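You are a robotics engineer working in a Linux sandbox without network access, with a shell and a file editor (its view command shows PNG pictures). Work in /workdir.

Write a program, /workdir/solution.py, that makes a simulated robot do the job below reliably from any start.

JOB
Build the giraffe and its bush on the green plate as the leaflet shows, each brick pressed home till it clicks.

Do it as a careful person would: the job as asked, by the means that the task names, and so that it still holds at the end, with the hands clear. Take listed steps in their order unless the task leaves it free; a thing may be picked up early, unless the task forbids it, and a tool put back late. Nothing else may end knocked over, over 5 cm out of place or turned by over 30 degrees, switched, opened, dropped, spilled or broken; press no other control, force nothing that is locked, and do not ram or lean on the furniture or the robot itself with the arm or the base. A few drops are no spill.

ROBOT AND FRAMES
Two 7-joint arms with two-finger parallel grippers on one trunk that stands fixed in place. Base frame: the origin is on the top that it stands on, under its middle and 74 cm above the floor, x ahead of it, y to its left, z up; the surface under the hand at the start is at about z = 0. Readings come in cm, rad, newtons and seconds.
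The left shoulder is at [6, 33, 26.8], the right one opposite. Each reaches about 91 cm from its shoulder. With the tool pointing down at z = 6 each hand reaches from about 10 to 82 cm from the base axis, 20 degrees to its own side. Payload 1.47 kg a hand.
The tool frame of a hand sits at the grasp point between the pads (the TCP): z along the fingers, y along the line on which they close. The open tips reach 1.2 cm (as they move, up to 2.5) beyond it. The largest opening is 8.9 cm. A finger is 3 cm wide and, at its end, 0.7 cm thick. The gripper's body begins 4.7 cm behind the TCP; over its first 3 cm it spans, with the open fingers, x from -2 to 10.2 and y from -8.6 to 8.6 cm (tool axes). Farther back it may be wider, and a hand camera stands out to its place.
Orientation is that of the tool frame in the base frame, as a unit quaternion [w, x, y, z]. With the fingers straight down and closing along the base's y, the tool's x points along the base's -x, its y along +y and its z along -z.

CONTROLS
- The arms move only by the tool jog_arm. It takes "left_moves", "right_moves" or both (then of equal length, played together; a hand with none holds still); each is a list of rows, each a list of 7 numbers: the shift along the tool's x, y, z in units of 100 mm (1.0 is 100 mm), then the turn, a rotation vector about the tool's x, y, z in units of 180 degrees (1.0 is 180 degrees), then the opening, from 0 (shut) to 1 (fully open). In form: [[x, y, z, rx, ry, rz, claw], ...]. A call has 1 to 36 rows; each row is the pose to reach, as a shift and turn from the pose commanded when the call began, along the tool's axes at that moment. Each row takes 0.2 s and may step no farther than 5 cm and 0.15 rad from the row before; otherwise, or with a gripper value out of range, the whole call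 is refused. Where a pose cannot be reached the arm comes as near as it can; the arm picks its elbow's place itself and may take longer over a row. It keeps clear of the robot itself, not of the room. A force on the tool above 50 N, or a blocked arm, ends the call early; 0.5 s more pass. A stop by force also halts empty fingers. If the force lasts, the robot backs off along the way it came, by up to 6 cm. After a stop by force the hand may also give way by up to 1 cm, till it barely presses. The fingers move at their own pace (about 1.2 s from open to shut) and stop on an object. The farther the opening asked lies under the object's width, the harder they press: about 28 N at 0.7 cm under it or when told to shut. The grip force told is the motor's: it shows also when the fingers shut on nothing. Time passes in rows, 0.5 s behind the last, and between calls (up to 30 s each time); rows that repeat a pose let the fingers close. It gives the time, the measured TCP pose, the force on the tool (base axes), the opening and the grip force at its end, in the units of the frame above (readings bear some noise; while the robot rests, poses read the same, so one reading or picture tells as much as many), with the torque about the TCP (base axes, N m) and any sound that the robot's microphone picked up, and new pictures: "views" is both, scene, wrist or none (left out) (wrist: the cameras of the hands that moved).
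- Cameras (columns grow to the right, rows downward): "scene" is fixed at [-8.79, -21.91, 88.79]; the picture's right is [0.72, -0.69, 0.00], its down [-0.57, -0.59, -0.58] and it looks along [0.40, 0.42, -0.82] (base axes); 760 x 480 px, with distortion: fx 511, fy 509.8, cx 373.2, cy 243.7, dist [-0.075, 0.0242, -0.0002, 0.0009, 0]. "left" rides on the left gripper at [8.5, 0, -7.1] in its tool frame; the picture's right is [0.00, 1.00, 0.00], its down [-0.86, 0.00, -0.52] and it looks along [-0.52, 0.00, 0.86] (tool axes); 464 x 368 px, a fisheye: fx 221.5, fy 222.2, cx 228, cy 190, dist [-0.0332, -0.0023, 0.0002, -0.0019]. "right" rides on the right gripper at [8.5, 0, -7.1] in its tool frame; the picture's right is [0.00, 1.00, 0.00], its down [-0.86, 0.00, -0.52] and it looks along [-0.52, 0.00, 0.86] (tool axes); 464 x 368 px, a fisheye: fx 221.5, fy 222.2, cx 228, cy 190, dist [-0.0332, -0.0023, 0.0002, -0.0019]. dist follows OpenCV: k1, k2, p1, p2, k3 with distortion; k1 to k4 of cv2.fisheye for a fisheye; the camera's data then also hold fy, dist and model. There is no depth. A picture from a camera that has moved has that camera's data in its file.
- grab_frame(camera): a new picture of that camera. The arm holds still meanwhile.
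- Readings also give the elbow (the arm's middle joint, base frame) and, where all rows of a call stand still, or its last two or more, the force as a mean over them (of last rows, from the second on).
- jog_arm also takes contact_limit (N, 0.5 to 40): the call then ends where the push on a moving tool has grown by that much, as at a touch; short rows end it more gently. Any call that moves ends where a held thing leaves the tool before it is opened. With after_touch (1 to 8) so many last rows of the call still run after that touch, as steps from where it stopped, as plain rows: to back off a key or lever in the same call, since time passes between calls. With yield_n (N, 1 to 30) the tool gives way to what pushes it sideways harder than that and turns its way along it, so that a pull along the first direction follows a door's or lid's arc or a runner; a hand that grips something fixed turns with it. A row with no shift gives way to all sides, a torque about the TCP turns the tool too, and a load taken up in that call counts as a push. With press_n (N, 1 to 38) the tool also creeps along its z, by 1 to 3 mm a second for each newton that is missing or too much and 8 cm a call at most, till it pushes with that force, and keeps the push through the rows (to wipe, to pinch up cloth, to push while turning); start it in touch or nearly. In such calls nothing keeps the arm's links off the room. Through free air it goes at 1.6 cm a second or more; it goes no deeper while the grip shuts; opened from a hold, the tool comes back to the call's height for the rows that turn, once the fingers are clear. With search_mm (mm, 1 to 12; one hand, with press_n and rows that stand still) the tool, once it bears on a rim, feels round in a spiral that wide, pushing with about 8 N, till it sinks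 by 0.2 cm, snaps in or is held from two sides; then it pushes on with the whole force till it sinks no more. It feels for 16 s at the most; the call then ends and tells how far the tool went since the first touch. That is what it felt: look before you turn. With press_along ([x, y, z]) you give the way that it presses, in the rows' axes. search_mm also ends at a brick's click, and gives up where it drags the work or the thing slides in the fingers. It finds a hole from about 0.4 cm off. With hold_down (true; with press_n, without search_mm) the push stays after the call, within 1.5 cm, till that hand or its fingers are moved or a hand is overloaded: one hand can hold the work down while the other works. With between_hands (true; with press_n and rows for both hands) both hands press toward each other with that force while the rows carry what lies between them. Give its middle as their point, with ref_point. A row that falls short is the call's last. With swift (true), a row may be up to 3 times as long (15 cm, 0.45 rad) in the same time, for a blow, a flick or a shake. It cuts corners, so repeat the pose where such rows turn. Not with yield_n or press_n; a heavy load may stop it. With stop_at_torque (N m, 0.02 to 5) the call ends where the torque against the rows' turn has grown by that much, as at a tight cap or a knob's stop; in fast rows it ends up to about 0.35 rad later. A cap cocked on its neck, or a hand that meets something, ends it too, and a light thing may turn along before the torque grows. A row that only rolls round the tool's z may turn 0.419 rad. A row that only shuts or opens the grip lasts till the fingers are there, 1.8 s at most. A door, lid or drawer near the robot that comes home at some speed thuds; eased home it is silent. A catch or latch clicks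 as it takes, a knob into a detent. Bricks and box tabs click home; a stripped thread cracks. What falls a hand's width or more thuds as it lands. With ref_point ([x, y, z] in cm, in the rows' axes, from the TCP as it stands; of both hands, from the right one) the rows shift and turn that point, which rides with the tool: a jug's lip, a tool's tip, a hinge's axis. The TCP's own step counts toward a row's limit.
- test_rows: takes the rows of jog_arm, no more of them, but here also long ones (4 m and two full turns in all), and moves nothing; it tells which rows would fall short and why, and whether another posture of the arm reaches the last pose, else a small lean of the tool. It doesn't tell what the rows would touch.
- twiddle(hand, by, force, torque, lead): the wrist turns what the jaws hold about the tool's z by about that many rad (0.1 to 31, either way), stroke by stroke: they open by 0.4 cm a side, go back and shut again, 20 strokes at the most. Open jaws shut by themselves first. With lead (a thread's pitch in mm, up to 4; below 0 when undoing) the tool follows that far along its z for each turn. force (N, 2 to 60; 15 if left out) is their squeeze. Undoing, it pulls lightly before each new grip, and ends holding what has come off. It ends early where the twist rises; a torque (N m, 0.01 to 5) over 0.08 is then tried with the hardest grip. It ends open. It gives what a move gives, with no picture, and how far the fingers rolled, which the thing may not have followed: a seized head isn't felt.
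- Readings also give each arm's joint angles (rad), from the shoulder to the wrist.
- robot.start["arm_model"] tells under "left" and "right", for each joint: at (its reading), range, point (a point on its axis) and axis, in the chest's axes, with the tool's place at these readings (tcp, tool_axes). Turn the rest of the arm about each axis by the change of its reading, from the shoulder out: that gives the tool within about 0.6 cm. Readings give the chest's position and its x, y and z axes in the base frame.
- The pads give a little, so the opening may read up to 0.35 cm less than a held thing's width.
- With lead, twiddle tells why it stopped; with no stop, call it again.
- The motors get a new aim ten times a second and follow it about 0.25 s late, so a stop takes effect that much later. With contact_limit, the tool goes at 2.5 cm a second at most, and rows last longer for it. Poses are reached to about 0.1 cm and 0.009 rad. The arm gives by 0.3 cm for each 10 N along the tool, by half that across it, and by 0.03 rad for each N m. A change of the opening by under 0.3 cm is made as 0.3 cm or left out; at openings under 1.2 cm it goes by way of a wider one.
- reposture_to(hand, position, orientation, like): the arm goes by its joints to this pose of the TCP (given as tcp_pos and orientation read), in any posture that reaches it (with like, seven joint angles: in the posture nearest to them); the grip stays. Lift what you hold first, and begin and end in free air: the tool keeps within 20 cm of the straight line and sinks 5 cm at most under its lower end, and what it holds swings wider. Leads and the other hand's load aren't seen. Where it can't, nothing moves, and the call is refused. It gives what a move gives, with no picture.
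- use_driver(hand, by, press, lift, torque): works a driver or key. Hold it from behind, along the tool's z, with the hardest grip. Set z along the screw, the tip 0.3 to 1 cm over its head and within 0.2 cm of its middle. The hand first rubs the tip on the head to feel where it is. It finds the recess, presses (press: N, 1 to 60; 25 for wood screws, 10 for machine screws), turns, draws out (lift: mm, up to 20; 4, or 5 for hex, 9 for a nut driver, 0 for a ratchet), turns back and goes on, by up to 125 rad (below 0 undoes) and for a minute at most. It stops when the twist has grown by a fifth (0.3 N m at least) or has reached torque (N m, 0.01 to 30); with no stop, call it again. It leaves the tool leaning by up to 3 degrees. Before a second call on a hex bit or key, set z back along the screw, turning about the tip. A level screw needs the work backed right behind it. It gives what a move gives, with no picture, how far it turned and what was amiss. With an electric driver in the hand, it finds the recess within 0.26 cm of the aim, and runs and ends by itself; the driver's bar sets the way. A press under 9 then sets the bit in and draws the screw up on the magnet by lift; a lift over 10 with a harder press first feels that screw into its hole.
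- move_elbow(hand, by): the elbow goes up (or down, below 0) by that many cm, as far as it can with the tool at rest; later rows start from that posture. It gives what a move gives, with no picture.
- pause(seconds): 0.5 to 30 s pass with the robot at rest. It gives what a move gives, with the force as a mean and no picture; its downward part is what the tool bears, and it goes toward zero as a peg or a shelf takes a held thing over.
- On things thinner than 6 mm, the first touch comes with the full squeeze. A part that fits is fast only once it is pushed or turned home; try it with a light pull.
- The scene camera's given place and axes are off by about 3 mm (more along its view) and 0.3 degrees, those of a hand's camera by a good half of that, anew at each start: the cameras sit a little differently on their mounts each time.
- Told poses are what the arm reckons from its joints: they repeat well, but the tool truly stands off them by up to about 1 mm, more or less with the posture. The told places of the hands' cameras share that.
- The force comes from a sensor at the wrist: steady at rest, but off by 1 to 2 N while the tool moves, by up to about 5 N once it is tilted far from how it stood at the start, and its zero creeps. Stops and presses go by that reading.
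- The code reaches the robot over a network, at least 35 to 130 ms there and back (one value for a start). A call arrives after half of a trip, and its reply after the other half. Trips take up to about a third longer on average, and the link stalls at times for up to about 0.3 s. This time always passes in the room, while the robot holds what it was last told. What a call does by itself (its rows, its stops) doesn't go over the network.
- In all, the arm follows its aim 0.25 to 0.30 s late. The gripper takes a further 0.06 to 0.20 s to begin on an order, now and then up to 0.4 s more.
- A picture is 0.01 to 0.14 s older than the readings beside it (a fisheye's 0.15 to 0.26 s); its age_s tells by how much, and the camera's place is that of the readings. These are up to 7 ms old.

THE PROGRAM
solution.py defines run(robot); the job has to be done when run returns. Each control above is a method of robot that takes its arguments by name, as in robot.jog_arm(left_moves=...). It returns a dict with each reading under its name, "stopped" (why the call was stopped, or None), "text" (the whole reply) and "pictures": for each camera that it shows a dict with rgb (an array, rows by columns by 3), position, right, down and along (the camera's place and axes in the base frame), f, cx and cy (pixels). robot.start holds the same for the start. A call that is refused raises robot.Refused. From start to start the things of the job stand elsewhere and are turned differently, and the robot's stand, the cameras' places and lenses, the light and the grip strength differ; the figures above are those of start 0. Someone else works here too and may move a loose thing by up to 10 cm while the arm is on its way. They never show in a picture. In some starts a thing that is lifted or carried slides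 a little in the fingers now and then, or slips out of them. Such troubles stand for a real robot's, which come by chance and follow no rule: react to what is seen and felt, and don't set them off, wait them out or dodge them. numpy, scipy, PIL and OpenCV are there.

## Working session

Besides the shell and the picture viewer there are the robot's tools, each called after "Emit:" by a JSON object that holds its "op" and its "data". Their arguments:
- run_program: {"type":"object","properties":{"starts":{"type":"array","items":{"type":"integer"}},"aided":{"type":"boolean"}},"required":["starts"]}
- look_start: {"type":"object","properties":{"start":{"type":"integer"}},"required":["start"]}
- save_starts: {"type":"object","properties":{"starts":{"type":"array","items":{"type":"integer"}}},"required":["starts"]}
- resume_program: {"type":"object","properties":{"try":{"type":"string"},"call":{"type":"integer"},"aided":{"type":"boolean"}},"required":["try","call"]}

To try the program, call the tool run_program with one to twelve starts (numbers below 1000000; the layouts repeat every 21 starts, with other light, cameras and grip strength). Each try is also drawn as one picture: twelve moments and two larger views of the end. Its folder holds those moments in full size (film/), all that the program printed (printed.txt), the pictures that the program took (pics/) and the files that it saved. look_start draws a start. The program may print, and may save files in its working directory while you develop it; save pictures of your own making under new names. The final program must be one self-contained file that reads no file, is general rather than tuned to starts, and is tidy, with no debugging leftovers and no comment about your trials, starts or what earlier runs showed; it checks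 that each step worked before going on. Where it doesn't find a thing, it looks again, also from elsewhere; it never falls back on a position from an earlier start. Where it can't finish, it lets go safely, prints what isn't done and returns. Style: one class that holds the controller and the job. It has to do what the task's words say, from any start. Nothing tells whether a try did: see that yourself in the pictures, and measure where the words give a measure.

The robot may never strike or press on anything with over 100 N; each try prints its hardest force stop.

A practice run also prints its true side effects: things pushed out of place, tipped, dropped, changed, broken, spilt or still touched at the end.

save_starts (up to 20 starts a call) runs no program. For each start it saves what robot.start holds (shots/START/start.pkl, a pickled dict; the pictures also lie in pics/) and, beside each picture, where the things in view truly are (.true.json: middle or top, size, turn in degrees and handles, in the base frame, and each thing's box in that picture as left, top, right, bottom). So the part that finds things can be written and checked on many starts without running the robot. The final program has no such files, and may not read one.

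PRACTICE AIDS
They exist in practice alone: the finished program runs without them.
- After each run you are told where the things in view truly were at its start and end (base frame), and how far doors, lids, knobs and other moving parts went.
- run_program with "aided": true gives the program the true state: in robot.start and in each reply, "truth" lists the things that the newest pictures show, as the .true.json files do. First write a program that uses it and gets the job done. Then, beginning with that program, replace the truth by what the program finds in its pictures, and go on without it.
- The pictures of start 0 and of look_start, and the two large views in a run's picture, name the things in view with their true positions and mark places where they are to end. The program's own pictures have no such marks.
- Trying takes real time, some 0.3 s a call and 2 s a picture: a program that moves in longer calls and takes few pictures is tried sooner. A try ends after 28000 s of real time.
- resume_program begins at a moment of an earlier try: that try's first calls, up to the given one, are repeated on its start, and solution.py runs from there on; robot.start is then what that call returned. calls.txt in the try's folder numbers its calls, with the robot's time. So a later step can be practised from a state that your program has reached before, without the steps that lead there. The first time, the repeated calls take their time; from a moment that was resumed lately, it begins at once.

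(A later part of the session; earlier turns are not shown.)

```bash
cd /workdir; cat src/30_find.py
```

```text
    # ---------------------------------------------------------- finding things

    def sort_colours(self, view, table):
        """A mask for each colour, judged against the table, whose tint in this picture is near to the given one."""
        pixels = np.argwhere(view.clear[::4, ::4] > 0)[:, ::-1] * 4
        ground = self.back_project(view, pixels, 0)
        near = (np.linalg.norm(ground - view.eye[:3, 3], axis=1) < 1.4 * view.eye[2, 3] + 5) & (ground[:, 0] > 0)
        samples = self.sample(view.tint, pixels[near])
        for _ in range(2):
            alike = (np.abs(samples - table) < [0.1, 0.13, 0.8]).all(1)
            table = np.median(samples[alike], axis=0) if alike.any() else table
        greener, bluer, lighter = np.moveaxis(view.tint - table, 2, 0)
        reddish = greener < np.maximum(0.32 * bluer - 0.14, -0.4)
        masks = {"green": greener > np.maximum(0.28 - 0.4 * bluer, 0.27),
                 "brown": (lighter < -0.42) & (greener < -0.07) & (greener > -0.45) & (bluer > -0.3 + 0.3 * lighter),
                 "pale": (bluer > 0.14) & (greener > 0.06) & (lighter > -0.7),
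                 "table": (np.abs(greener) < 0.08) & (np.abs(bluer) < 0.17) & (lighter > -0.9)}
        masks["brown"] &= reddish | (bluer > -0.25)
        masks["lime"] = (greener > 0.11) & (bluer < -0.03) & ~masks["green"]
        masks["orange"] = reddish & ~masks["brown"] & (lighter > -0.9)
        masks["yellow"] = (bluer < -0.27) & (greener < 0.04) & ~reddish
        return {name: mask.astype(np.uint8) & view.clear for name, mask in masks.items()}

    def silhouette(self, view, shape, pose):
        return self.paint(np.zeros_like(view.clear), self.project(view, self.carry(pose, shape.outline)))

    @staticmethod
    def hull(pixels):
        """The convex hull of pixels, its area and its middle."""
        hull = cv2.convexHull(np.float32(pixels))
        moments = cv2.moments(hull)
        area = moments["m00"] + 1e-6
        return hull, area, np.array([moments["m10"], moments["m01"]]) / area

    @staticmethod
    def disc(radius):
        return cv2.getStructuringElement(cv2.MORPH_ELLIPSE, (2 * radius + 1,) * 2)

    def blobs(self, mask):
        """The hulls of the patches in a mask."""
        mask = cv2.morphologyEx(cv2.morphologyEx(mask, cv2.MORPH_CLOSE, self.disc(1)), cv2.MORPH_OPEN, self.disc(1))
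        hulls = map(self.hull, cv2.findContours(mask, cv2.RETR_EXTERNAL, cv2.CHAIN_APPROX_SIMPLE)[0])
        return [patch for patch in hulls if patch[1] >= 16]

    def patches(self, view, colour):
        """The hulls of the patches of one colour that have table around them."""
        for patch in self.blobs(view.colours[colour]):
            around = self.fringe(self.paint(np.zeros_like(view.clear), patch[0])) & (view.clear > 0)
            if view.colours["table"][around].sum() > 0.3 * around.sum():
                yield patch

    def fringe(self, mask):
        return cv2.dilate(mask, self.disc(5)) > cv2.dilate(mask, self.disc(2))

    def guesses(self, view, patch, shape, floor=0.0):
        """Poses of a shape on a level floor whose silhouette is most like the patch, with the likeness."""
        hull, area, middle = patch
        height, found = floor + shape.top / 2, []
        place = self.back_project(view, middle, height)
        step = np.radians(3 if shape.half.max() > 4 else 7.5)
        for turn in [0] if shape.form == "round" else np.arange(0, 2 * np.pi / shape.twins - 0.01, step):
            pose = self.pose([*place[:2], floor], [0, 0, turn])
            outline, size, centre = self.hull(self.project(view, self.carry(pose, shape.outline)))
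            pose[:3, 3] += place - self.back_project(view, centre, height)
            shared = cv2.intersectConvexConvex(hull, np.float32(outline + (middle - centre)))[0]
            found.append((shared / (area + size - shared), pose))
        if shape is self.shapes["2x2 round"] and found[0][0] > 0.45:
            return [(found[0][0], self.spun(found[0][1], turn * np.pi / 10)) for turn in range(5)]
        return [guess for i, guess in enumerate(found)
                if guess[0] >= max(found[i - 1][0], found[(i + 1) % len(found)][0], 0.45)]

    def fit_on_table(self, view, guess, parts, reaches):
        """Fits parts that stand together on the table."""
        spread = [0.7, 0.7, 0.004 * view.eye[2, 3], 2e-3, 2e-3, 0.2 if len(parts[0][0].studs) > 1 else 1e-4]
        return self.fit(view, guess, lambda pose: self.visible_edges(view, pose, parts, [], view.clear), spread, reaches)

    def stud_score(self, view, shape, pose):
        """From 0 to 1: whether studs show where this brick has them and a slope looks plain."""
        if shape.form == "round":
            return 1.0
        spots = shape.studs[:, None] + np.vstack([self.ring([0, 0, 0], r, 8)[:, :3] for r in (0.15, 0.35)])
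        studs = np.sort(self.sample(view.relief, self.project(view, self.carry(pose, spots))).mean(1))
        if shape.form == "box":
            return min(1.0, studs[:len(studs) // 2].mean() / studs[len(studs) // 2:].mean() / 0.65)
        x, y = shape.half
        face = np.linspace([PITCH - x, 0, LAYER], [x, 0, LIP], 9)[2:-2, None] + np.linspace(
            [0, 0.5 - y, 0], [0, y - 0.5, 0], 9)
        face = face.reshape(-1, 3)[~self.hidden(view, self.carry(pose, face.reshape(-1, 3)), shape, pose)]
        if len(face) < 10:
            return 0.8
        plain = self.sample(view.relief, self.project(view, self.carry(pose, face))).mean()
        return np.clip((1 - plain / studs.mean()) / 0.55, 0, 1)

    def sighting(self, view, colour, shape, guess):
        """A brick fitted from a guess, with its merit as an account of the picture."""
        fit = self.fit_on_table(view, guess, [(shape, np.eye(4))], (4, 2.5, 1.5, 1.5))
        inside = self.silhouette(view, shape, fit.pose)
        around, own = self.fringe(inside), view.colours[colour] > 0
        inside, merit = inside > 0, 0.0
        if fit.score > 0.38 and view.clear[inside].mean() > 0.85 and own[inside].mean() > 0.15:
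            bleached = ~own & (view.smooth[..., 0] > np.percentile(view.smooth[..., 0][around], 40))
            merit = (fit.score + own[inside].mean() + 0.75 * bleached[inside].mean() + 0.04 * shape.half[0]
                     - (own | (view.clear == 0))[around].mean() + 0.3 * self.stud_score(view, shape, fit.pose))
        return Record(colour=colour, shape=shape, pose=self.flat(fit.pose), merit=merit, seen=1, trusted=True,
                      range=self.range(view, fit.pose), clock=view.clock)

    @staticmethod
    def range(view, pose):
        return np.linalg.norm(pose[:3, 3] - view.eye[:3, 3])

    @staticmethod
    def scope(view):
        """Up to what range a view shows things well enough."""
        return max(1.42 * view.eye[2, 3] + 2, NEAR)

    def overlap(self, one, other):
        """Whether two loose bricks would share their room."""
        for a, b in ((one, other), (other, one)):
            core = np.vstack([b.shape.corners * [0.5, 0.5, 0], [0, 0, 0]]) + [0, 0, b.shape.top / 2]
            apart = np.abs(self.within(a.pose, self.carry(b.pose, core)) - [0, 0, a.shape.top / 2])
            if (apart < np.r_[a.shape.half + 0.2, a.shape.top / 2 + 0.4]).all(1).any():
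                return True
        return False

    def in_sight(self, view, shape, pose):
        """The share of a thing's outline that lies in the clear part of a view."""
        return self.sample(view.clear, self.project(view, self.carry(pose, shape.outline))).mean()

    def without(self, view, parts):
        """A view with these parts (shape, pose) blanked out."""
        covered = np.zeros_like(view.clear)
        for shape, pose in parts:
            covered |= self.silhouette(view, shape, pose)
        clear = view.clear & (1 - cv2.dilate(covered, self.disc(3)))
        colours = {name: mask & clear for name, mask in view.colours.items()}
        return Record(**{**vars(view), "clear": clear, "colours": colours})

    def is_on_table(self, pose):
        """Whether a loose thing can stand there."""
        if self.leaflet is not None:
            behind, aside, _ = self.within(self.leaflet, pose[:3, 3])
            if behind > 0 and abs(aside) < LEAFLET_WIDTH / 2:
                return False
        return pose[0, 3] > -8 and min(np.hypot(*(pose[:3, 3] - foot)[:2]) for foot in SHOULDERS.values()) > 6.5

    def forget(self, bricks):
        self.bricks = [brick for brick in self.bricks if not any(brick is gone for gone in bricks)]

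    def second_guesses(self, view, old):
        """New sightings of a known brick: as it was, and as any brick with the same footprint."""
        turns = 4 if old.shape.half[0] == old.shape.half[1] else 2
        for shape in (self.shapes[name] for name in KINDS[old.colour]):
            if (shape.half == old.shape.half).all():
                for turn in range(turns // shape.twins):
                    new = self.sighting(view, old.colour, shape, self.spun(old.pose, turn * 2 * np.pi / turns))
                    new.merit += 0.05 * (shape is old.shape and turn == 0)
                    yield new

    def outdoes(self, view, new, old):
        """Whether a new sighting is to be believed rather than an older one at its place."""
        if not new.trusted:
            return not old.trusted and new.merit - old.merit > 0.03 * (new.range - old.range) - 0.1
        close = new.range < 21 and self.in_sight(view, old.shape, old.pose) > 0.85
        return new.range < max(old.range + 6, NEAR) and (new.shape is old.shape or close or new.merit > old.merit)

    def floors(self, view, pixel):
        """The heights of the table and of those studs of the model on which a thing seen at this pixel may rest."""
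        floors = {0.0}
        for shape, pose in self.standing():
            height = pose[2, 3] + shape.top + STUD_HEIGHT
            place = self.within(pose, self.back_project(view, pixel, height + 1.0))
            outside = (np.abs(place[:2]) - shape.half).max()
            if outside < 0.8:
                floors.add(round(height, 2))
            if outside < -1.5:
                floors.discard(0.0)
        return floors

    def sink(self, shape, pose):
        """How far a brick at that pose can sink till it rests on the table or the model."""
        points = self.carry(pose, np.vstack([shape.skin * [1, share, 1] for share in (1, 0.5, 0)]))
        heights = [points[:, 2]]
        for part, place in self.standing():
            local = self.within(place, points)
            over = (np.abs(local[:, :2]) < part.half - 0.5).all(1) & (local[:, 2] > -1.0)
            heights.append(local[over, 2] - part.top - 0.75 * STUD_HEIGHT)
        return np.concatenate(heights).min()

    def stray_sighting(self, view, colour, shape, guess, known, others):
        """A fallen brick fitted from a guess; known masks what other bricks of its colour account for."""
        fit = self.fit(view, guess, lambda pose: self.visible_edges(view, pose, shape.parts, others, view.clear),
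                       [0.7, 0.7, 0.25, 0.12, 0.12, 0.25], (7, 4, 2.5, 1.5, 1.5))
        body, *studs = (self.paint(np.zeros_like(known), self.project(view, self.carry(fit.pose @ place, part.corners)))
                        for part, place in shape.parts)
        inside, own = body + sum(studs) > 0, view.colours[colour] > 0
        rim = cv2.dilate(np.uint8(inside), self.disc(4)) > cv2.dilate(np.uint8(inside), self.disc(1))
        if fit.score < 0.3 or view.clear[rim].mean() < 0.8 or (own & (known == 0))[inside].mean() < 0.15:
            return None
        hollow, frame = np.zeros_like(known), fit.pose @ shape.lie
        if self.within(frame, view.eye[:3, 3])[2] < 0:
            self.paint(hollow, self.project(view, self.carry(frame, shape.kind.hollow[:, :3])))
        light = view.smooth.max(2)
        dark = light < 0.55 * np.percentile(light[inside], 75)
        tilt, sink = np.arccos(min(1.0, fit.pose[2, 2])), self.sink(shape, fit.pose)
        merit = (0.6 + fit.score + (own | (hollow > 0))[inside].mean() - (dark != (hollow > 0))[inside].mean()
                 - (1.5 * (own & (known == 0)) + (view.clear == 0))[rim].mean()
                 - 0.15 * tilt - 0.12 * abs(sink) + 0.03 * shape.lie[2, 2])
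        ray = fit.pose[:3, 3] - view.eye[:3, 3]
        pose = self.pose(-ray * sink / ray[2]) @ fit.pose
        if shape is shape.kind.fallen[0] and tilt < 0.12 and pose[2, 3] < 0.3:
            shape, pose = shape.kind, self.flat(pose)
        return Record(colour=colour, shape=shape, pose=pose, merit=merit, seen=1, trusted=False,
                      range=self.range(view, pose), clock=view.clock)

    def tilted(self, shape, pose, turn):
        """A pose tilted about the shape's middle and raised so that it stays over its floor."""
        middle = self.pose([0, 0, shape.top / 2])
        tilted = pose @ middle @ self.pose(turn=turn) @ np.linalg.inv(middle)
        return self.pose([0, 0, 0.5 * (pose[2, 3] - self.carry(tilted, shape.outline)[:, 2].min())]) @ tilted

    def account(self, view, colour, patch, known, others):
        """The fallen brick that accounts best for a patch; None if none does."""
        floors = self.floors(view, patch[2])
        place = self.pose(self.back_project(view, patch[2], max(floors) + 1))
        if self.range(view, place) > self.scope(view) or not self.is_on_table(place):
            return None
        shapes = [shape for name in KINDS[colour]
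                  for shape in self.shapes[name].fallen[:None if (colour, name) in self.upset else 1]]
        guesses = sorted(((like, shape, pose) for shape, floor in product(shapes, floors)
                          for like, pose in self.guesses(view, patch, shape, floor)), key=lambda guess: -guess[0])
        guesses = [(shape, pose) for like, shape, pose in guesses[:20] if like > guesses[0][0] - 0.2]
        near, found = [(shape, pose) for shape, pose in others if np.hypot(*(pose - place)[:2, 3]) < 12], []
        for turn in [(0, 0, 0), (0.4, 0, 0), (-0.4, 0, 0), (0, 0.4, 0), (0, -0.4, 0)]:
            found += filter(None, (self.stray_sighting(view, colour, shape, self.tilted(shape, pose, turn), known, near)
                                   for shape, pose in guesses))
            if self.range(view, place) > NEAR or any(brick.merit > 1.9 for brick in found):
                break
        return max(found, key=lambda brick: brick.merit, default=None)

    def pieces(self, mask, patch):
        """Parts of a patch from both of its ends, for where it shows bricks that touch."""
        pixels = np.argwhere(mask & self.paint(np.zeros_like(mask), patch[0]))[:, ::-1]
        along = pixels @ np.linalg.eigh(np.cov(pixels.T))[1][:, 1]
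        along = (along - along.min()) / np.ptp(along)
        return [self.hull(pixels[part]) for part in (along < 0.45, along < 0.65, along > 0.35, along > 0.55)]

    def stray_sightings(self, view, colour):
        """Sightings, or None, for what neither the model nor a trusted brick explains of a colour."""
        settled = [brick for brick in self.bricks if brick.trusted]
        others = self.standing() + [(brick.shape, brick.pose) for brick in settled]
        known = np.zeros_like(view.clear)
        for (shape, pose), own in zip(others, ["green"] + [thing.colour for thing in self.built + settled]):
            if own == colour:
                known |= cv2.dilate(self.silhouette(view, shape, pose), self.disc(2))
        for slot in self.slots[len(self.built):][:1]:
            landed = self.raised(self.plate @ slot.place, ON_STUDS)
            if slot.colour == colour and self.range(view, landed) < self.scope(view):
                yield self.stray_sighting(view, colour, slot.shape.fallen[0], landed, known, others)
        mask = view.colours[colour] & (1 - known)
        for patch in self.blobs(mask):
            brick = self.account(view, colour, patch, known, others)
            yield brick
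            if patch[1] > 700 and (brick is None or brick.merit < 1.7):
                yield from (self.account(view, colour, piece, known, others) for piece in self.pieces(mask, patch))

    def upright_sightings(self, view, colour):
        """Sightings of bricks that stand on the table, for each patch of a colour."""
        for patch in self.patches(view, colour):
            if self.range(view, self.pose(self.back_project(view, patch[2], 1))) < self.scope(view):
                guesses = sorted(((like, name, pose) for name in KINDS[colour]
                                  for like, pose in self.guesses(view, patch, self.shapes[name])),
                                 key=lambda guess: -guess[0])
                yield from (self.sighting(view, colour, self.shapes[name], pose)
                            for like, name, pose in guesses[:6] if like > guesses[0][0] - 0.17)

    def note_bricks(self, view):
        """Brings the list of loose bricks up to date with what a view shows well."""
        table, upset, found = self.without(view, self.standing()), {colour for colour, _ in self.upset}, []
        for old in self.bricks:
            distance, scene = self.range(view, old.pose), table if old.trusted else view
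            if distance < self.scope(view) and self.in_sight(scene, old.shape, old.pose) > 0.85:
                if scene.colours[old.colour][self.silhouette(view, old.shape, old.pose) > 0].mean() < 0.06:
                    self.forget([old])
                elif old.trusted and distance < max(old.range + 6, NEAR):
                    again = list(self.second_guesses(table, old))
                    old.trusted = old.colour not in upset or any(new.merit > 1.3 for new in again)
                    found += again
        for colour in ("yellow", "orange", "brown", "lime"):
            found += self.stray_sightings(view, colour) if colour in upset else self.upright_sightings(table, colour)
        taken = []
        for new in sorted(filter(None, found), key=lambda brick: -brick.merit - brick.trusted):
            if new.merit > 1.3 and self.is_on_table(new.pose) and not any(self.overlap(new, other) for other in taken):
                taken.append(new)
                rivals = [old for old in self.bricks if self.overlap(new, old)]
                for old in rivals:
                    old.seen = new.seen = max(new.seen, old.seen + 1)
                    if not old.trusted and np.linalg.norm((new.pose - old.pose)[:3, 3]) < 1.0:
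                        old.clock = view.clock
                if all(self.outdoes(table, new, old) for old in rivals):
                    self.forget(rivals)
                    self.bricks.append(new)

    def model(self):
        """The plate and what is built on it, as (shape, pose on the plate)."""
        return [(self.shapes["plate"], np.eye(4))] + [(slot.shape, slot.place) for slot in self.built]

    def standing(self, steps=None):
        """The model's parts as (shape, pose): as it is, or after so many steps."""
        parts = [(self.shapes["plate"], np.eye(4))] + [(slot.shape, slot.place) for slot in self.slots]
        count = 1 + (len(self.built) if steps is None else steps)
        return [] if self.plate is None else [(shape, self.plate @ place) for shape, place in parts[:count]]

    def model_fit(self, view, guess, reaches):
        """The model fitted from a guess; green outside its plate counts against it."""
        fit = self.fit_on_table(view, guess, self.model(), reaches)
        plate = self.silhouette(view, self.shapes["plate"], fit.pose)
        green = view.colours["green"] > 0
        inside = (green & (plate > 0)).sum()
        if fit.count < 60 or inside < 0.12 * (plate & view.clear).sum():
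            fit.score = 0.0
        fit.score -= (green & (cv2.dilate(plate, self.disc(12)) > cv2.dilate(plate, self.disc(2)))).sum() / (inside + 1)
        return fit

    def find_model(self, view):
        """The best fit of the model in a view, where it was or wherever green shows; None if there is none."""
        wide = (10, 7, 4, 2.5, 1.5, 1.5)
        fits = [] if self.plate is None else [self.model_fit(view, self.plate, wide[2:])]
        if not fits or fits[0].score < 0.58:
            guesses = [] if self.plate is None else [self.plate]
            for patch in self.patches(view, "green"):
                for _, pose in sorted(self.guesses(view, patch, self.shapes["plate"]), key=lambda g: -g[0])[:2]:
                    guesses += [pose, self.spun(pose, np.pi)] if self.built else [pose]
            fits += [self.model_fit(view, guess, wide) for guess in guesses if self.is_on_table(guess)]
        best = max(fits, key=lambda fit: fit.score, default=None)
        if best is None or best.score < 0.45 - 0.005 * len(self.built):
            return None
        if not self.built and self.plate is not None and best.pose[:2, 0] @ self.plate[:2, 0] < 0:
            best.pose = self.spun(best.pose, np.pi)
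        return best

    def find_leaflet(self, views):
        """The pose of the leaflet's front edge: printed paper behind it, table before it and at its ends."""
        cell = 0.5
        x, y = np.meshgrid(np.arange(15, 85, cell), np.arange(-80, 80, cell), indexing="ij")
        ground = np.dstack([x, y, 0 * x])
        paper, ink, table, seen = (np.zeros(x.shape, np.float32) for _ in range(4))
        for view in views:
            pixels = self.project(view, ground)
            near = np.linalg.norm(ground - view.eye[:3, 3], axis=2) < 70
            paper += near * self.sample(view.colours["pale"], pixels)
            ink += near * self.sample(view.colours["yellow"], pixels)
            table += near * self.sample(view.colours["table"], pixels)
            seen += near * self.sample(view.clear, pixels)
        printed = cv2.blur(np.float32((ink > 0.1 * seen) & (paper > 0.1 * seen)), (25, 25)) > 0.01
        evidence = np.where(table > 0.3 * seen, -1, printed * paper / np.maximum(seen, 1)).astype(np.float32)
        span = np.arange(-27, 27.1, cell)
        around = np.dstack([*np.meshgrid(span, span, indexing="ij"), np.zeros((len(span),) * 2)])
        best = (300, None)
        for turn in np.radians(np.arange(-40, 41, 2)):
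            behind, aside, _ = np.moveaxis(self.within(self.pose(turn=[0, 0, turn]), around), 2, 0)
            inner = (behind > 0) & (np.abs(aside) < LEAFLET_WIDTH / 2)
            band = (np.abs(behind) < 3) & (np.abs(aside) < LEAFLET_WIDTH / 2 + 4)
            match = cv2.filter2D(evidence, -1, np.float32(band * (2 * inner - 1)), borderType=cv2.BORDER_CONSTANT)
            match -= 0.5 * cv2.filter2D(np.maximum(-evidence, 0), -1, np.float32(band), borderType=cv2.BORDER_CONSTANT)
            if match.max() > best[0]:
                best = (match.max(), self.pose(ground.reshape(-1, 3)[match.argmax()], [0, 0, turn]))
        return best[1]

    def find_furniture(self, views):
        """Points on large pale things other than the leaflet: places that are pale in each view that shows them."""
        grid = np.moveaxis(np.mgrid[14:80:2.0, -80:90:2.0, 1:25:2.0], 0, -1)
        seen, pale = np.zeros((2, *grid.shape[:3]))
        for view in views:
            pixels = self.project(view, grid)
            shown = self.sample(view.clear, pixels) * (np.linalg.norm(grid - view.eye[:3, 3], axis=3) < 70)
            seen += shown
            pale += shown * self.sample(cv2.morphologyEx(view.colours["pale"], cv2.MORPH_CLOSE, self.disc(4)), pixels)
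        solid = (seen > 1) & (pale == seen) & (np.abs(self.within(self.leaflet, grid)[..., 1]) > LEAFLET_WIDTH / 2 + 3)
        bodies = ndimage.label(solid)[0]
        return grid[solid & (np.bincount(bodies.ravel())[bodies] > 100) & ~ndimage.binary_erosion(solid)]
```

```bash
cd /workdir; cat src/40_motion.py; cat e10.py; cat dev_tail.py; cat tv.sh; cat mk.sh
```

```text
    # ------------------------------------------------------------------ moving

    def tool(self, hand=None):
        return self.told_tool(self.reply, hand or self.hand)

    def attitude(self, heading, pitch=0.0, roll=0.0):
        """Fingers down and the camera's side toward heading; pitch swings the fingers that way, roll to the left."""
        return self.pose(turn=Rotation.from_euler("ZYX", [heading, -pitch, np.pi + roll]).as_rotvec())

    def stance(self, hand, pose):
        """A tool pose as seen from its shoulder: radius, bearing, height, twist of the wrist, pitch, roll."""
        x, y, z = pose[:3, 3] - SHOULDERS[hand]
        bearing = np.arctan2(y, x)
        return np.array([np.hypot(x, y), bearing, z, self.wrap(self.yaw(pose) - bearing),
                         np.arcsin(np.clip(pose[2, 0], -1, 1)), np.arctan2(-pose[2, 1], -pose[2, 2])])

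    def stance_pose(self, hand, radius, bearing, height, twist=0.0, pitch=0.0, roll=0.0):
        place = SHOULDERS[hand] + [radius * np.cos(bearing), radius * np.sin(bearing), height]
        return self.pose(place) @ self.attitude(bearing + twist, pitch, roll)

    def present_stance(self, hand):
        """The hand's stance, with the twist counted the way round that the wrist has turned."""
        stance, wrist = self.stance(hand, self.tool(hand)), SIDES[hand] * self.reply[hand + "_joint angles"][6]
        stance[3] = wrist + self.wrap(stance[3] - wrist)
        return stance

    def sweep(self, hand, stances):
        """Poses, a row apart, that lead through these stances."""
        poses = []
        for a, b in zip(stances, stances[1:]):
            radius, bearing, height, twist, *lean = b - a
            count = int(np.ceil(max(np.linalg.norm([radius, height, bearing * max(a[0], b[0])]) / 3.5,
                                    np.linalg.norm([bearing + twist, *lean]) / 0.125) - 0.02))
            poses += [self.stance_pose(hand, *a + (b - a) * step / count) for step in range(1, count + 1)]
        return poses or [self.stance_pose(hand, *stances[-1])]

    def straight(self, start, goal, step=2.0):
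        """Poses, a row apart, along a straight way."""
        shift, turn = self.between(start, goal)
        count = int(max(np.linalg.norm(shift) / step, np.linalg.norm(turn) / 0.1)) + 1
        return [start @ self.pose(shift * row / count, turn * row / count) for row in range(1, count + 1)]

    def rows(self, hand, poses):
        claw = min(1.0, self.gaps[hand] / FULL_GAP)
        return {hand + "_moves": [[*map(float, np.r_[shift / 10, turn / np.pi]), float(claw)]
                                  for shift, turn in (self.between(self.aims[hand], pose) for pose in poses)]}

    def jog(self, hand, poses, **options):
        """One call that moves through poses, in touch with something or not."""
        self.reply = self.robot.jog_arm(**self.rows(hand, poses), **options)
        self.aims[hand] = self.tool(hand) if self.reply["stopped"] else poses[-1]
        self.clicks += self.reply["text"].count("click")
        self.check_hold()

    def move(self, hand, poses, picture=False, **options):
        """Moves through free air and checks that the hand got there."""
        poses = list(poses) + [poses[-1]] * 2 * picture
        for first in range(0, len(poses), 36):
            part = poses[first:first + 36]
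            if picture and first + 36 >= len(poses):
                options["views"] = "wrist"
            self.jog(hand, part, **options)
            shift, turn = self.between(part[-1], self.tool(hand))
            share = 0.25 if np.linalg.norm(shift) < 0.3 and np.linalg.norm(turn) < 0.02 else 1.0
            self.aims[hand] = part[-1] @ self.pose(share * shift, share * turn)
            if self.reply["stopped"] or np.linalg.norm(shift) > 0.7 or np.linalg.norm(turn) > 0.06:
                raise RuntimeError(f"the {hand} hand did not get through: {self.reply['stopped'] or 'out of reach'}")

    def load(self):
        """The force on the working hand, less what it read in free air."""
        return self.reply[self.hand + "_force"] - self.rest

    def go(self, goal, step=2.0, **options):
        """Moves the working hand straight to goal."""
        self.move(self.hand, self.straight(self.aims[self.hand], goal, step), **options)

    def check_hold(self):
        if self.held and (self.reply[self.hand + "_finger_gap"] < 0.9 or "left the tool" in (self.reply["stopped"] or "")):
            self.held = None
            raise RuntimeError("the brick has slipped out of the fingers")

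    def set_gap(self, gap):
        self.gaps[self.hand] = gap
        self.jog(self.hand, [self.aims[self.hand]] * 2)
        return self.reply[self.hand + "_finger_gap"]

    def view(self, hand):
        """What the hand's camera shows now."""
        if hand not in self.reply.get("pictures", {}):
            self.reply = {**self.reply, **self.robot.grab_frame(camera=hand)}
        return self.make_view(self.reply, hand)

    def obstacles(self, but=None, steps=None):
        """Points on all that a hand has to keep clear of, with the model as it is or after so many steps (-1: none)."""
        things = self.standing(steps) + [(brick.shape, brick.pose) for brick in self.bricks if brick is not but]
        points = [self.furniture] + [self.carry(pose, shape.skin) for shape, pose in things]
        for foot, radius in ((SHOULDERS["left"], 7.7), (SHOULDERS["right"], 7.7), (np.zeros(3), 6.0)):
            points += [self.ring(foot + [0, 0, z], radius, 48 if z < 6 else 24)[:, :3] for z in range(1, 30, 2)]
        if self.leaflet is not None:
            ridge = [LEAFLET_RIDGE, 0, LEAFLET_HEIGHT]
            profile = np.vstack([np.linspace([-0.5, 0, 0], ridge, 20), np.linspace(ridge, [LEAFLET_DEPTH, 0, 0], 12)])
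            across = np.linspace([0, -LEAFLET_WIDTH / 2 - 0.5, 0], [0, LEAFLET_WIDTH / 2 + 0.5, 0], 22)
            points.append(self.carry(self.leaflet, (profile[:, None] + across).reshape(-1, 3)))
        return np.vstack(points)

    def hand_boxes(self, gap, load=None):
        """The gripper's boxes, its body with a margin, and a box round the brick that it carries."""
        boxes = self.gripper_boxes(gap)
        boxes[8:] += [[-0.4] * 3, [0.4] * 3]
        if load is not None:
            corners = self.carry(load.pose, load.shape.corners)
            boxes = np.vstack([boxes, [[corners.min(0), corners.max(0)]]])
        return boxes

    def clearance(self, poses, boxes, points):
        """How near the hand comes, at any of these poses, to the points or the table."""
        least, corners = 3.0, self.box_corners(boxes).reshape(-1, 3)
        low, high = corners.min(0) - least, corners.max(0) + least
        for pose in poses:
            local = self.within(pose, points)
            local = local[((local > low) & (local < high)).all(1)][:, None]
            apart = np.linalg.norm(np.maximum(np.maximum(boxes[:, 0] - local, local - boxes[:, 1]), 0), axis=2)
            least = min(apart.min(initial=least), self.carry(pose, corners)[:, 2].min())
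            if least <= 0:
                break
        return least

    def reaches(self, hand, poses):
        """Whether the arm can follow these poses from where it is."""
        return "fall short" not in self.robot.test_rows(**self.rows(hand, poses))["text"]

    def route(self, hand, goal, inner, outer):
        """The lowest free way to goal that swings round the shoulder between two radii; None if there is none."""
        start, end = self.present_stance(hand), self.stance(hand, goal)
        points = self.obstacles()
        boxes = self.hand_boxes(max(self.gaps[hand], self.reply[hand + "_finger_gap"]), self.held)
        at_start, at_goal = (self.clearance([pose], boxes, points) for pose in (self.tool(hand), goal))
        shift, turn = map(np.linalg.norm, self.between(self.tool(hand), goal))
        ways = [[start, end]] if shift < 3 and turn < 0.7 else []
        lowest = max(start[2], end[2])
        if np.linalg.norm(self.tool(hand)[:2, 3] - goal[:2, 3]) > 8:
            lowest = max(lowest, max(place[2, 3] + shape.top for shape, place in self.model()) + 4.5)
        for height in np.r_[np.arange(lowest, 33, 3.5), PARK_HEIGHT]:
            ways.append([start, *([np.clip(radius, inner, outer), bearing, height, twist, 0, 0]
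                                  for radius, bearing, _, twist, *_ in (start, end)), end])
        for way in ways if at_goal > 0 else []:
            poses = self.sweep(hand, np.array(way))
            if self.clearance(poses, boxes, points) >= max(0.05, min(1.5, at_start - 0.2, at_goal - 0.2)):
                return poses[:-1] + [goal]
        return None

    def follow(self, hand, poses, then=(), picture=True):
        """Follows a way stretch by stretch, with the elbow kept up; False where the arm would fall short."""
        stops = [*range(len(poses) - 6, 0, -14)][::-1] + [len(poses)]
        for first, last in zip([0] + stops, stops):
            if abs(self.reply[hand + "_joint angles"][2]) > 0.3:
                self.reply = self.robot.move_elbow(hand=hand, by=30)
                self.check_hold()
            final = last == len(poses)
            if not self.reaches(hand, poses[first:last] + list(then) * final):
                return False
            self.move(hand, poses[first:last], picture and final)
        return True

    def unwind(self, hand):
        """Where the wrist has flipped over, rises and goes back to the usual posture."""
        joints, tool = self.reply[hand + "_joint angles"], self.tool(hand)
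        if joints[5] < 0 and abs(joints[4]) > np.pi / 2:
            self.jog(hand, self.straight(tool, self.pose([0, 0, PARK_HEIGHT - tool[2, 3]]) @ tool, 3.0))
            bearing = np.clip(self.stance(hand, tool)[1], -1.45, 1.45)
            goal = self.stance_pose(hand, 32, bearing, PARK_HEIGHT)
            self.reply = self.robot.reposture_to(
                hand=hand, position=goal[:3, 3].tolist(), like=[-SIDES[hand] * float(bearing), 0, 0, 2, 0, 1.2, 0],
                orientation=np.roll(Rotation.from_matrix(goal[:3, :3]).as_quat(), 1).tolist())
            self.aims[hand] = self.tool(hand)
            self.check_hold()

    def travel(self, hand, goal, then=(), picture=True):
        """Takes a hand to goal; False if it finds no way there, or could not go on from there to then."""
        self.use(hand)
        self.unwind(hand)
        for inner, outer in ((24, 58), (18, 66), (34, 34)):
            way = self.route(hand, goal, inner, outer)
            if way and self.follow(hand, way, then, picture):
                return True
            if way and np.linalg.norm(self.between(self.tool(hand), goal)[0]) < 22 and inner == 24:
                break
        return False

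    def hover(self, hand, pose, height, picture=True):
        """Takes a hand over a pose that it is to go down to; notes the pose if it is beyond reach."""
        arrived = self.travel(hand, self.raised(pose, height), [pose], picture)
        if not arrived:
            self.failed.append((hand, pose))
        return arrived

    def parking(self, hand):
        return self.stance_pose(hand, 42, 1.45 * SIDES[hand], PARK_HEIGHT)

    def park(self):
        if not self.travel(self.hand, self.parking(self.hand), picture=False):
            raise RuntimeError(f"the {self.hand} hand finds no way aside")

    def use(self, hand):
        """Makes this the hand at work, with the other one out of its way."""
        if hand != self.hand:
            self.park()
        self.hand = hand

def _experiment(B):
    global _cast
    _CAP[:] = 3200, 26
    rng = np.random.default_rng(int(abs(np.sum(B.reply['pictures']['scene']['rgb'][::7, ::7])))); jog = GiraffeBuilder.jog; left = [6]
    if rng.random() < 0.3:
        _cast = lambda rgb: np.uint8(np.asarray(rgb) * [1, .78, .63]); print('cast')
    def slip(hand, poses, **o):
        if B.held and left[0] and len(poses) >= 5 and 'contact_limit' not in o and not B.held.felt and min(p[2,3] for p in poses) > 7 and rng.random() < 0.2:
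            left[0] -= 1; k = int(rng.integers(1, len(poses) - 2)); rows = B.rows(hand, poses[:k + 3]); held = B.held
            for r in rows[hand + '_moves'][k:]: r[6] = min(1, (B.reply[hand + '_finger_gap'] + 0.9) / FULL_GAP)
            B.reply = B.robot.jog_arm(**rows); B.aims[hand] = B.tool()
            _say(f'  #{B.robot.n} FORCED SLIP {held.colour} {_nm(held.shape)} at {poses[k+1][:3,3]}')
            B.held = None; jog(B, hand, [B.tool()] * 2); B.held = held; B.check_hold()
        else: jog(B, hand, poses, **o)
    B.jog = slip
    B.run()


# ======================= development instrumentation =======================
import pickle, time, traceback
np.set_printoptions(precision=2, suppress=True, linewidth=200)
_LOG = []; _OUT = []; _CAP = [2300, 16]
def _say(*a): _OUT.append(' '.join(str(x) for x in a))
def _nm(s): return s.name if s is s.kind else s.name + '/%d' % [x is s for x in s.kind.fallen].index(True)
class _Robot:
    def __init__(s, r): s.r = r; s.start = r.start; s.Refused = r.Refused; s.n = 0; s.B = None
    def __getattr__(s, name):
        def call(**kw):
            s.n += 1
            if s.B.reply['clock'] > _CAP[0] or sum(l.startswith('!!') for l in _OUT) > _CAP[1]: raise SystemError('dev cap')
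            try: out = getattr(s.r, name)(**kw)
            except s.r.Refused as e: _say('  REFUSED', name, e); raise
            B = s.B
            for p in out.get('pictures', {}).values(): p['rgb'] = globals().get('_cast', lambda x: x)(p['rgb'])
            if name == 'test_rows':
                if 'fall short' in out['text']: _say('  test:', out['text'][:150].replace('\n', ' | '))
                return out
            _LOG.append(dict(out, n=s.n, call=name, state=dict(hand=B.hand, plate=B.plate, built=len(B.built), leaflet=B.leaflet,
                        upset=dict(B.upset), visited=list(B.visited), failed=list(B.failed), table=B.table, tints=dict(B.table_tints), held=B.held and (B.held.colour, _nm(B.held.shape), B.held.pose), mounts={h: m.copy() for h, m in B.mounts.items()},
                        bricks=[dict(vars(b), shape=_nm(b.shape)) for b in B.bricks])))
            extra = [l for l in out['text'].split('\n') if not l.startswith(('left_', 'right_', 'chest', 'clock', 'head', 'left joints', 'right joints')) and 'picture' not in l]
            h = B.hand or 'left'
            if out.get('stopped') or any('heard' in l and 'click' not in l for l in extra): _say(f'  #{s.n} t{out["clock"]}', out.get('stopped') and out['stopped'][:110], [l for l in extra if 'heard' in l], np.array(out[h+'_tcp_pos']), 'F', out[h+'_force'], 'gap', out[h+'_finger_gap'])
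            return out
        return call
def _wrap(name, before=None, after=None):
    f = getattr(GiraffeBuilder, name, None)
    if f is None: return
    def g(self, *a, **k):
        t = before and before(self, *a, **k)
        if t: _say(t)
        try: r = f(self, *a, **k)
        except (RuntimeError, LookupError) as e:
            if not getattr(e, 'said', 0): e.said = 1; _say(f'!! #{self.robot.n} {name}: {e!r}')
            raise
        if after:
            t = after(self, r, *a, **k)
            if t: _say(t)
        return r
    setattr(GiraffeBuilder, name, g)
def _st(B, h, p): s = B.stance(h, p); return f'r{s[0]:.0f} psi{np.degrees(s[3]):.0f} p{np.degrees(s[4]):.0f}' + (f' roll{np.degrees(s[5]):.0f}' if abs(s[5]) > .1 else '')
def _aim(B, r, place):
    if r is None: return '  aim: no model'
    sh, tu = B.between(B.tool(), r)
    return f'  #{B.robot.n} aim {sh} {np.degrees(tu)} held {B.held.pose[:3,3]} {getattr(B, "_sc", None)}'
def _fit(B, r, *a): B._sc = (round(float(getattr(B.held, 'score', 0)), 2), r and round(float(r.score), 2))
_wrap('find_model', after=_fit)
_wrap('survey', after=lambda B, r, *a: f'#{B.robot.n} survey plate {B.plate[:2,3]} {np.degrees(B.yaw(B.plate)):.0f} leaflet {B.leaflet[:2,3]} ' + str(sorted((b.colour[0]+b.shape.name+('?' if b.seen < 2 else '')) for b in B.bricks)))
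_wrap('fetch', before=lambda B, s: f'#{B.robot.n} t{B.reply["clock"]} cpu{time.process_time():.0f} STEP {len(B.built)} {s.colour} {s.shape.name}')
def _mv(B, g): return f'{g.hand} {g.brick.colour[0]}{_nm(g.brick.shape)} {g.brick.pose[:3,3]} tilt{np.arccos(min(1,g.brick.pose[2,2])):.1f} m{g.brick.merit:.2f} rg{g.brick.range:.0f} {_st(B, g.hand, g.pose)} gap{g.gap:.1f} cost{g.cost:.1f} ' + (f'DRAG{g.slide[:2,3]}' if g.slide is not None else 'ROUGH ' + str(np.array(B.landing(g.brick.shape, g.hold))) if g.seat is None else _st(B, g.hand, g.seat))
_wrap('approach', after=lambda B, g, *a: g and f'  #{B.robot.n} move ' + _mv(B, g))
_wrap('hover', after=lambda B, r, h, p, *a, **k: not r and f'  #{B.robot.n} nohover {h} {_st(B, h, p)} {p[:3,3]}')
_wrap('gather', before=lambda B: B.upset and f'  #{B.robot.n} gather {B.upset}')
_wrap('off_their_feet', after=lambda B, r, c, s: f'  #{B.robot.n} strays ' + str([(_nm(b.shape), b.pose[:3,3].round(1), round(float(b.merit),2), int(b.range)) for b in B.bricks if b.colour == c and not b.trusted]).replace('array',''))
_wrap('holds_fast', after=lambda B, r, *a: f'  #{B.robot.n} holds_fast {r}')
_wrap('aim', after=_aim)
def _press(B, r, least, most, floor):
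    T = [x for x in _LOG if x['n'] > B._p0[0]]; h = B.hand
    return f'  #{B.robot.n} press {least:.0f}-{most:.0f} -> clk {B.clicks} sunk {r:.2f} over {B.tool()[2,3]-floor:.2f} Fz {np.array([x[h+"_force"][2]-B.rest[2] for x in T]).round(0)} z {np.array([x[h+"_tcp_pos"][2]-B._p0[1] for x in T])}'
_wrap('press', before=lambda B, *a: setattr(B, '_p0', (B.robot.n, B.tool()[2,3])), after=_press)
_wrap('plug', after=lambda B, r, *a: f'  #{B.robot.n} plug travel {r:.2f} clicks {B.clicks} bias {B.bias[B.hand]}')
_wrap('touch', after=lambda B, r, l: f'  #{B.robot.n} touch {r-l[2,3]:.2f} F {B.load()}')
_wrap('rub', after=lambda B, r, l: f'  #{B.robot.n} rub dz {(B.tool()-l)[2,3]:.2f} rad {-(B.tool()-l)[:3,3]@B.inward(l):.2f} tan {np.cross((B.tool()-l)[:3,3],B.inward(l))[2]:.2f} F {B.load()}')
_wrap('shift_plate', before=lambda B: f'  #{B.robot.n} shift_plate from {B.plate[:2,3]} {np.degrees(B.yaw(B.plate)):.0f}', after=lambda B, r: f'  #{B.robot.n} shifted to {B.plate[:2,3]} {np.degrees(B.yaw(B.plate)):.0f}')
_wrap('tamp', before=lambda B, *a: f'  #{B.robot.n} tamp')
_wrap('recover', before=lambda B, *a: f'  #{B.robot.n} RECOVER')
_wrap('look_at', before=lambda B, p, h: f'  #{B.robot.n} look_at {p} {h}')
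for _n in ('drag', 'inspect', 'take', 'set_down', 'place', 'hover_over', 'line_up', 'travel', 'move', 'find_bricks', 'fit_held', 'jog', 'look_for_model'): _wrap(_n)
_wrap('set_down', before=lambda B, *a: f'  #{B.robot.n} set_down')
def print(*a, _p=print):
    if not str(a[0]).startswith('Setback'): _p(*a)
def run(robot):
    R = _Robot(robot); B = R.B = GiraffeBuilder(R)
    try: globals().get('_experiment', GiraffeBuilder.run)(B)
    except Exception: _say(traceback.format_exc()[-400:])
    _say(f'END built {len(B.built)} calls {R.n} t {B.reply["clock"]} cpu {time.process_time():.0f}')
    print(_OUT[-1], 'setbacks', sum(l.startswith('!!') for l in _OUT))
    open('trace.txt', 'w').write('\n'.join(_OUT) + '\n'); part = []; k = 0
    for r in _LOG + [None]:
        if r is None or sum(len(x.get('pictures', {})) for x in part) >= 55: pickle.dump(part, open(f'log{k:02d}.pkl', 'wb')); part = []; k += 1
        part.append(r)
#!/bin/sh
# compact trace view: tv.sh dir [width]
grep -v -e ' strays ' -e 'the force on the tool changed' -e ' set_down$' $1/trace.txt | sed -e 's/array//g; s/  */ /g; s/\[ /[/g' | cut -c1-${2:-150} | awk '{k=$0; gsub(/[#0-9.\-]+/,"",k); if(k==p){n++; if(n<2)print} else {if(n>=2)print "   ...x" n+1; n=0; print}; p=k}'
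cat src/[0-7]*.py > final.py
if [ "$1" = final ]; then cp final.py solution.py; else cat final.py dev_tail.py > solution.py; fi
python -c "import solution" && wc -l final.py
```

```bash
cd /workdir; ls runs | tail -12; ./tv.sh runs/029_start235 170 | head -90
```

```text
027_start220
027_start227
027_start254
028_start220
029_start208
029_start213
029_start220
029_start229
029_start232
029_start235
029_start238
029_start241
#10 survey plate [25.32 13.87] 9 leaflet [44. 20.] ['b1x1 round', 'b1x1 round', 'b2x2', 'b2x2', 'l2x2 round', 'o2x2', 'o2x2', 'o2x2', 'y2x2', 'y2x2', 'y2x2', 'y2x2 slope'
#10 t33.9 cpu4 STEP 0 lime 2x2 round
 #16 move left l2x2 round [24.22 34.77 0. ] tilt0.0 m1.93 rg19 r19 psi-38 p-15 gap4.7 cost19.6 ROUGH [-0.26 0. 0. ]
 #33 move left l2x2 round [30.49 30.01 0. ] tilt0.0 m1.94 rg19 r25 psi30 p0 gap4.7 cost1.0 r30 psi-33 p0
 #43 FORCED SLIP lime 2x2 round at [25.77 10.64 7.88]
!! #44 move: RuntimeError('the brick has slipped out of the fingers')
 #44 RECOVER
 #47 gather {('lime', '2x2 round'): ([25.77, 10.64, 0. ])}
 #52 move left l2x2 round/0 [25.78 10.37 1.24] tilt0.2 m2.16 rg18 r30 psi-63 p0 gap4.7 cost16.9 ROUGH [-0.17 0.02 0. ]
#64 t115.5 cpu12 STEP 0 lime 2x2 round
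 #64 look_at [28.28 30.08 0. ] (30,)
#78 survey plate [26.09 28.99] -67 leaflet [44. 20.] ['b1x1 round', 'b1x1 round', 'b2x2', 'b2x2', 'l2x2 round', 'o2x2', 'o2x2', 'o2x2', 'y2x2', 'y2x2', 'y2x2', 'y2x2', 'y
 #78 look_at [28.87 30.1 0.98] (12, 20, 30)
 #85 move left l2x2 round/0 [28.99 30.13 1.03] tilt0.0 m2.03 rg21 r23 psi17 p0 gap4.7 cost16.4 ROUGH [-0.04 0.01 0. ]
 #98 gather {('lime', '2x2 round'): ([21.51, 12.01, 0. ])}
 #98 move left l2x2 round/0 [21.72 12.02 1.04] tilt0.0 m1.96 rg18 r26 psi-9 p0 gap4.7 cost16.5 ROUGH [0.04 0.03 0. ]
 #106 FORCED SLIP lime 2x2 round/0 at [33.22 24.11 10.64]
!! #107 move: RuntimeError('the brick has slipped out of the fingers')
 #107 RECOVER
 #110 gather {('lime', '2x2 round'): ([33.22, 24.15, 0. ])}
 #112 move left l2x2 round/0 [34.67 21.81 1.02] tilt0.0 m2.15 rg19 r31 psi2 p0 gap4.7 cost16.4 ROUGH [-0. 0.03 0. ]
 #120 FORCED SLIP lime 2x2 round/0 at [20.01 12.01 10.63]
!! #121 move: RuntimeError('the brick has slipped out of the fingers')
 #121 RECOVER
 #124 gather {('lime', '2x2 round'): ([20.01, 11.95, 0. ])}
 #126 move left l2x2 round/0 [24.56 10.96 1.03] tilt0.0 m2.16 rg19 r29 psi10 p0 gap4.7 cost16.5 ROUGH [0. 0.04 0. ]
 #130 t235.1 stopped in row 4 (left hand): the held thing left the tool; the commanded pose is now the measured one [] [24.55 10.91 10.63] F [0.2, 0.8, 0.0] gap 0.0
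!! #130 jog: RuntimeError('the brick has slipped out of the fingers')
 #130 RECOVER
#143 survey plate [21.39 11.39] -103 leaflet [44. 19.5] ['b1x1 round', 'b1x1 round?', 'b2x2?', 'b2x2?', 'l2x2 round', 'o2x2', 'o2x2', 'o2x2?', 'y2x2', 'y2x2', 'y2x2', 'y2
 #143 gather {('lime', '2x2 round'): ([24.55, 10.91, 0. ])}
 #143 look_at [25.24 11.63 1.06] (12, 20, 30)
 #159 move left l2x2 round/0 [25.22 11.33 1.15] tilt0.1 m1.88 rg19 r29 psi-47 p0 gap4.7 cost16.5 ROUGH [-0.12 0. 0. ]
 #161 RECOVER
 #163 gather {('lime', '2x2 round'): ([25.32, 11.3 , 0. ])}
 #163 move left l2x2 round/0 [25.26 11.23 1.16] tilt0.1 m1.88 rg19 r29 psi-46 p-15 gap4.7 cost17.9 ROUGH [-0.38 0.01 0. ]
 #165 RECOVER
 #167 gather {('lime', '2x2 round'): ([25.2 , 10.76, 0. ])}
 #167 move left l2x2 round/0 [25.37 11.39 1.14] tilt0.1 m1.96 rg19 r30 psi-46 p0 gap4.7 cost18.2 ROUGH [-0.1 0.02 0. ]
 #169 RECOVER
 #171 gather {('lime', '2x2 round'): ([25.31, 10.53, 0. ])}
 #177 move left l2x2 round/0 [25.22 11.19 1.15] tilt0.1 m2.01 rg19 r29 psi-17 p-0 gap4.7 cost16.5 ROUGH [-0.11 0.03 0. ]
 #179 RECOVER
#191 survey plate [22.07 11.26] -95 leaflet [44. 20.] ['b1x1 round', 'b1x1 round', 'b2x2', 'b2x2', 'l2x2 round', 'o2x2', 'o2x2', 'o2x2', 'y2x2', 'y2x2', 'y2x2', 'y2x2 slo
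 #191 gather {('lime', '2x2 round'): ([25.31, 11.24, 0. ])}
 #191 look_at [25.06 10.88 1.11] (12, 20, 30)
 #203 move left l2x2 round/0 [25.08 11.38 1.13] tilt0.1 m2.00 rg19 r29 psi-14 p-15 gap4.7 cost17.8 ROUGH [-0.36 0.02 0. ]
 #217 move left l2x2 round/0 [35.34 23.1 1.01] tilt0.0 m2.05 rg19 r31 psi-48 p0 gap4.7 cost16.6 ROUGH [-0.03 0.01 0. ]
 #229 move left l2x2 round/0 [19.98 10.45 1. ] tilt0.0 m2.11 rg19 r27 psi0 p0 gap4.7 cost16.1 ROUGH [0.02 0.01 0. ]
 #241 move left l2x2 round/0 [33.6 11.98 1. ] tilt0.0 m1.84 rg19 r35 psi4 p0 gap4.7 cost16.2 ROUGH [-0.02 0.01 0. ]
   ...x3
 #265 look_at [30.48 10.48 0. ] (24, 30, 35)
 #267 look_at [29.49 10.95 0.21] (12, 20, 30)
 #322 shift_plate from [13.78 11. ] -98
 #326 look_at [13.78 11. 0. ] (32.0,)
 #330 shifted to [27.62 9.16] -68
 #330 shift_plate from [27.62 9.16] -68
 #330 shifted to [27.62 9.16] -68
 #330 shift_plate from [27.62 9.16] -68
 #330 shifted to [27.62 9.16] -68
#337 t589.9 cpu104 STEP 0 lime 2x2 round
 #337 gather {('lime', '2x2 round'): ([30.48, 10.48, 0. ])}
 #343 move left l2x2 round/0 [29.57 10.72 1.43] tilt0.3 m1.90 rg19 r32 psi27 p0 gap4.8 cost17.5 ROUGH [-0.29 0.05 0.2 ]
 #345 RECOVER
 #347 gather {('lime', '2x2 round'): ([29.3 , 10.71, 0. ])}
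 #356 move left l2x2 round/0 [30.15 10.7 1.45] tilt0.3 m1.72 rg18 r33 psi15 p-0 gap4.8 cost20.8 ROUGH [-0.3 0.07 0.19]
 #358 RECOVER
 #360 gather {('lime', '2x2 round'): ([29.92, 10.77, 0. ])}
 #360 move left l2x2 round/0 [29.93 10.74 1.01] tilt0.0 m1.92 rg19 r33 psi10 p-15 gap4.7 cost17.5 ROUGH [-0.23 0. 0. ]
 #372 move left l2x2 round/0 [35.27 25.1 1. ] tilt0.0 m1.95 rg18 r30 psi-48 p0 gap4.7 cost16.7 ROUGH [0.02 0. 0. ]
 #384 move left l2x2 round/0 [21.62 10.51 1. ] tilt0.0 m2.17 rg19 r27 psi1 p0 gap4.7 cost16.1 ROUGH [0.02 0. 0. ]
 #398 move left l2x2 round/0 [33.6 18. 1.08] tilt0.1 m1.93 rg19 r31 psi-7 p0 gap4.7 cost16.3 ROUGH [-0.07 0.01 0. ]
 #404 FORCED SLIP lime 2x2 round/0 at [26. 11.31 10.65]
!! #405 move: RuntimeError('the brick has slipped out of the fingers')
 #405 RECOVER
 #408 gather {('lime', '2x2 round'): ([23.18, 9.73, 0. ])}
 #412 move left l2x2 round/0 [30.64 13.97 1.05] tilt0.1 m1.92 rg19 r31 psi-2 p0 gap4.7 cost16.2 ROUGH [-0.05 0. 0. ]
 #424 move left l2x2 round/0 [29.07 30.04 0.99] tilt0.0 m1.89 rg19 r23 psi-15 p0 gap4.7 cost16.4 ROUGH [-0.01 0. 0. ]
   ...x3
 #443 FORCED SLIP lime 2x2 round/0 at [35.24 20.89 10.68]
!! #444 move: RuntimeError('the brick has slipped out of the fingers')
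 #444 RECOVER
END built 0 calls 454 t 763.9 cpu 129
```

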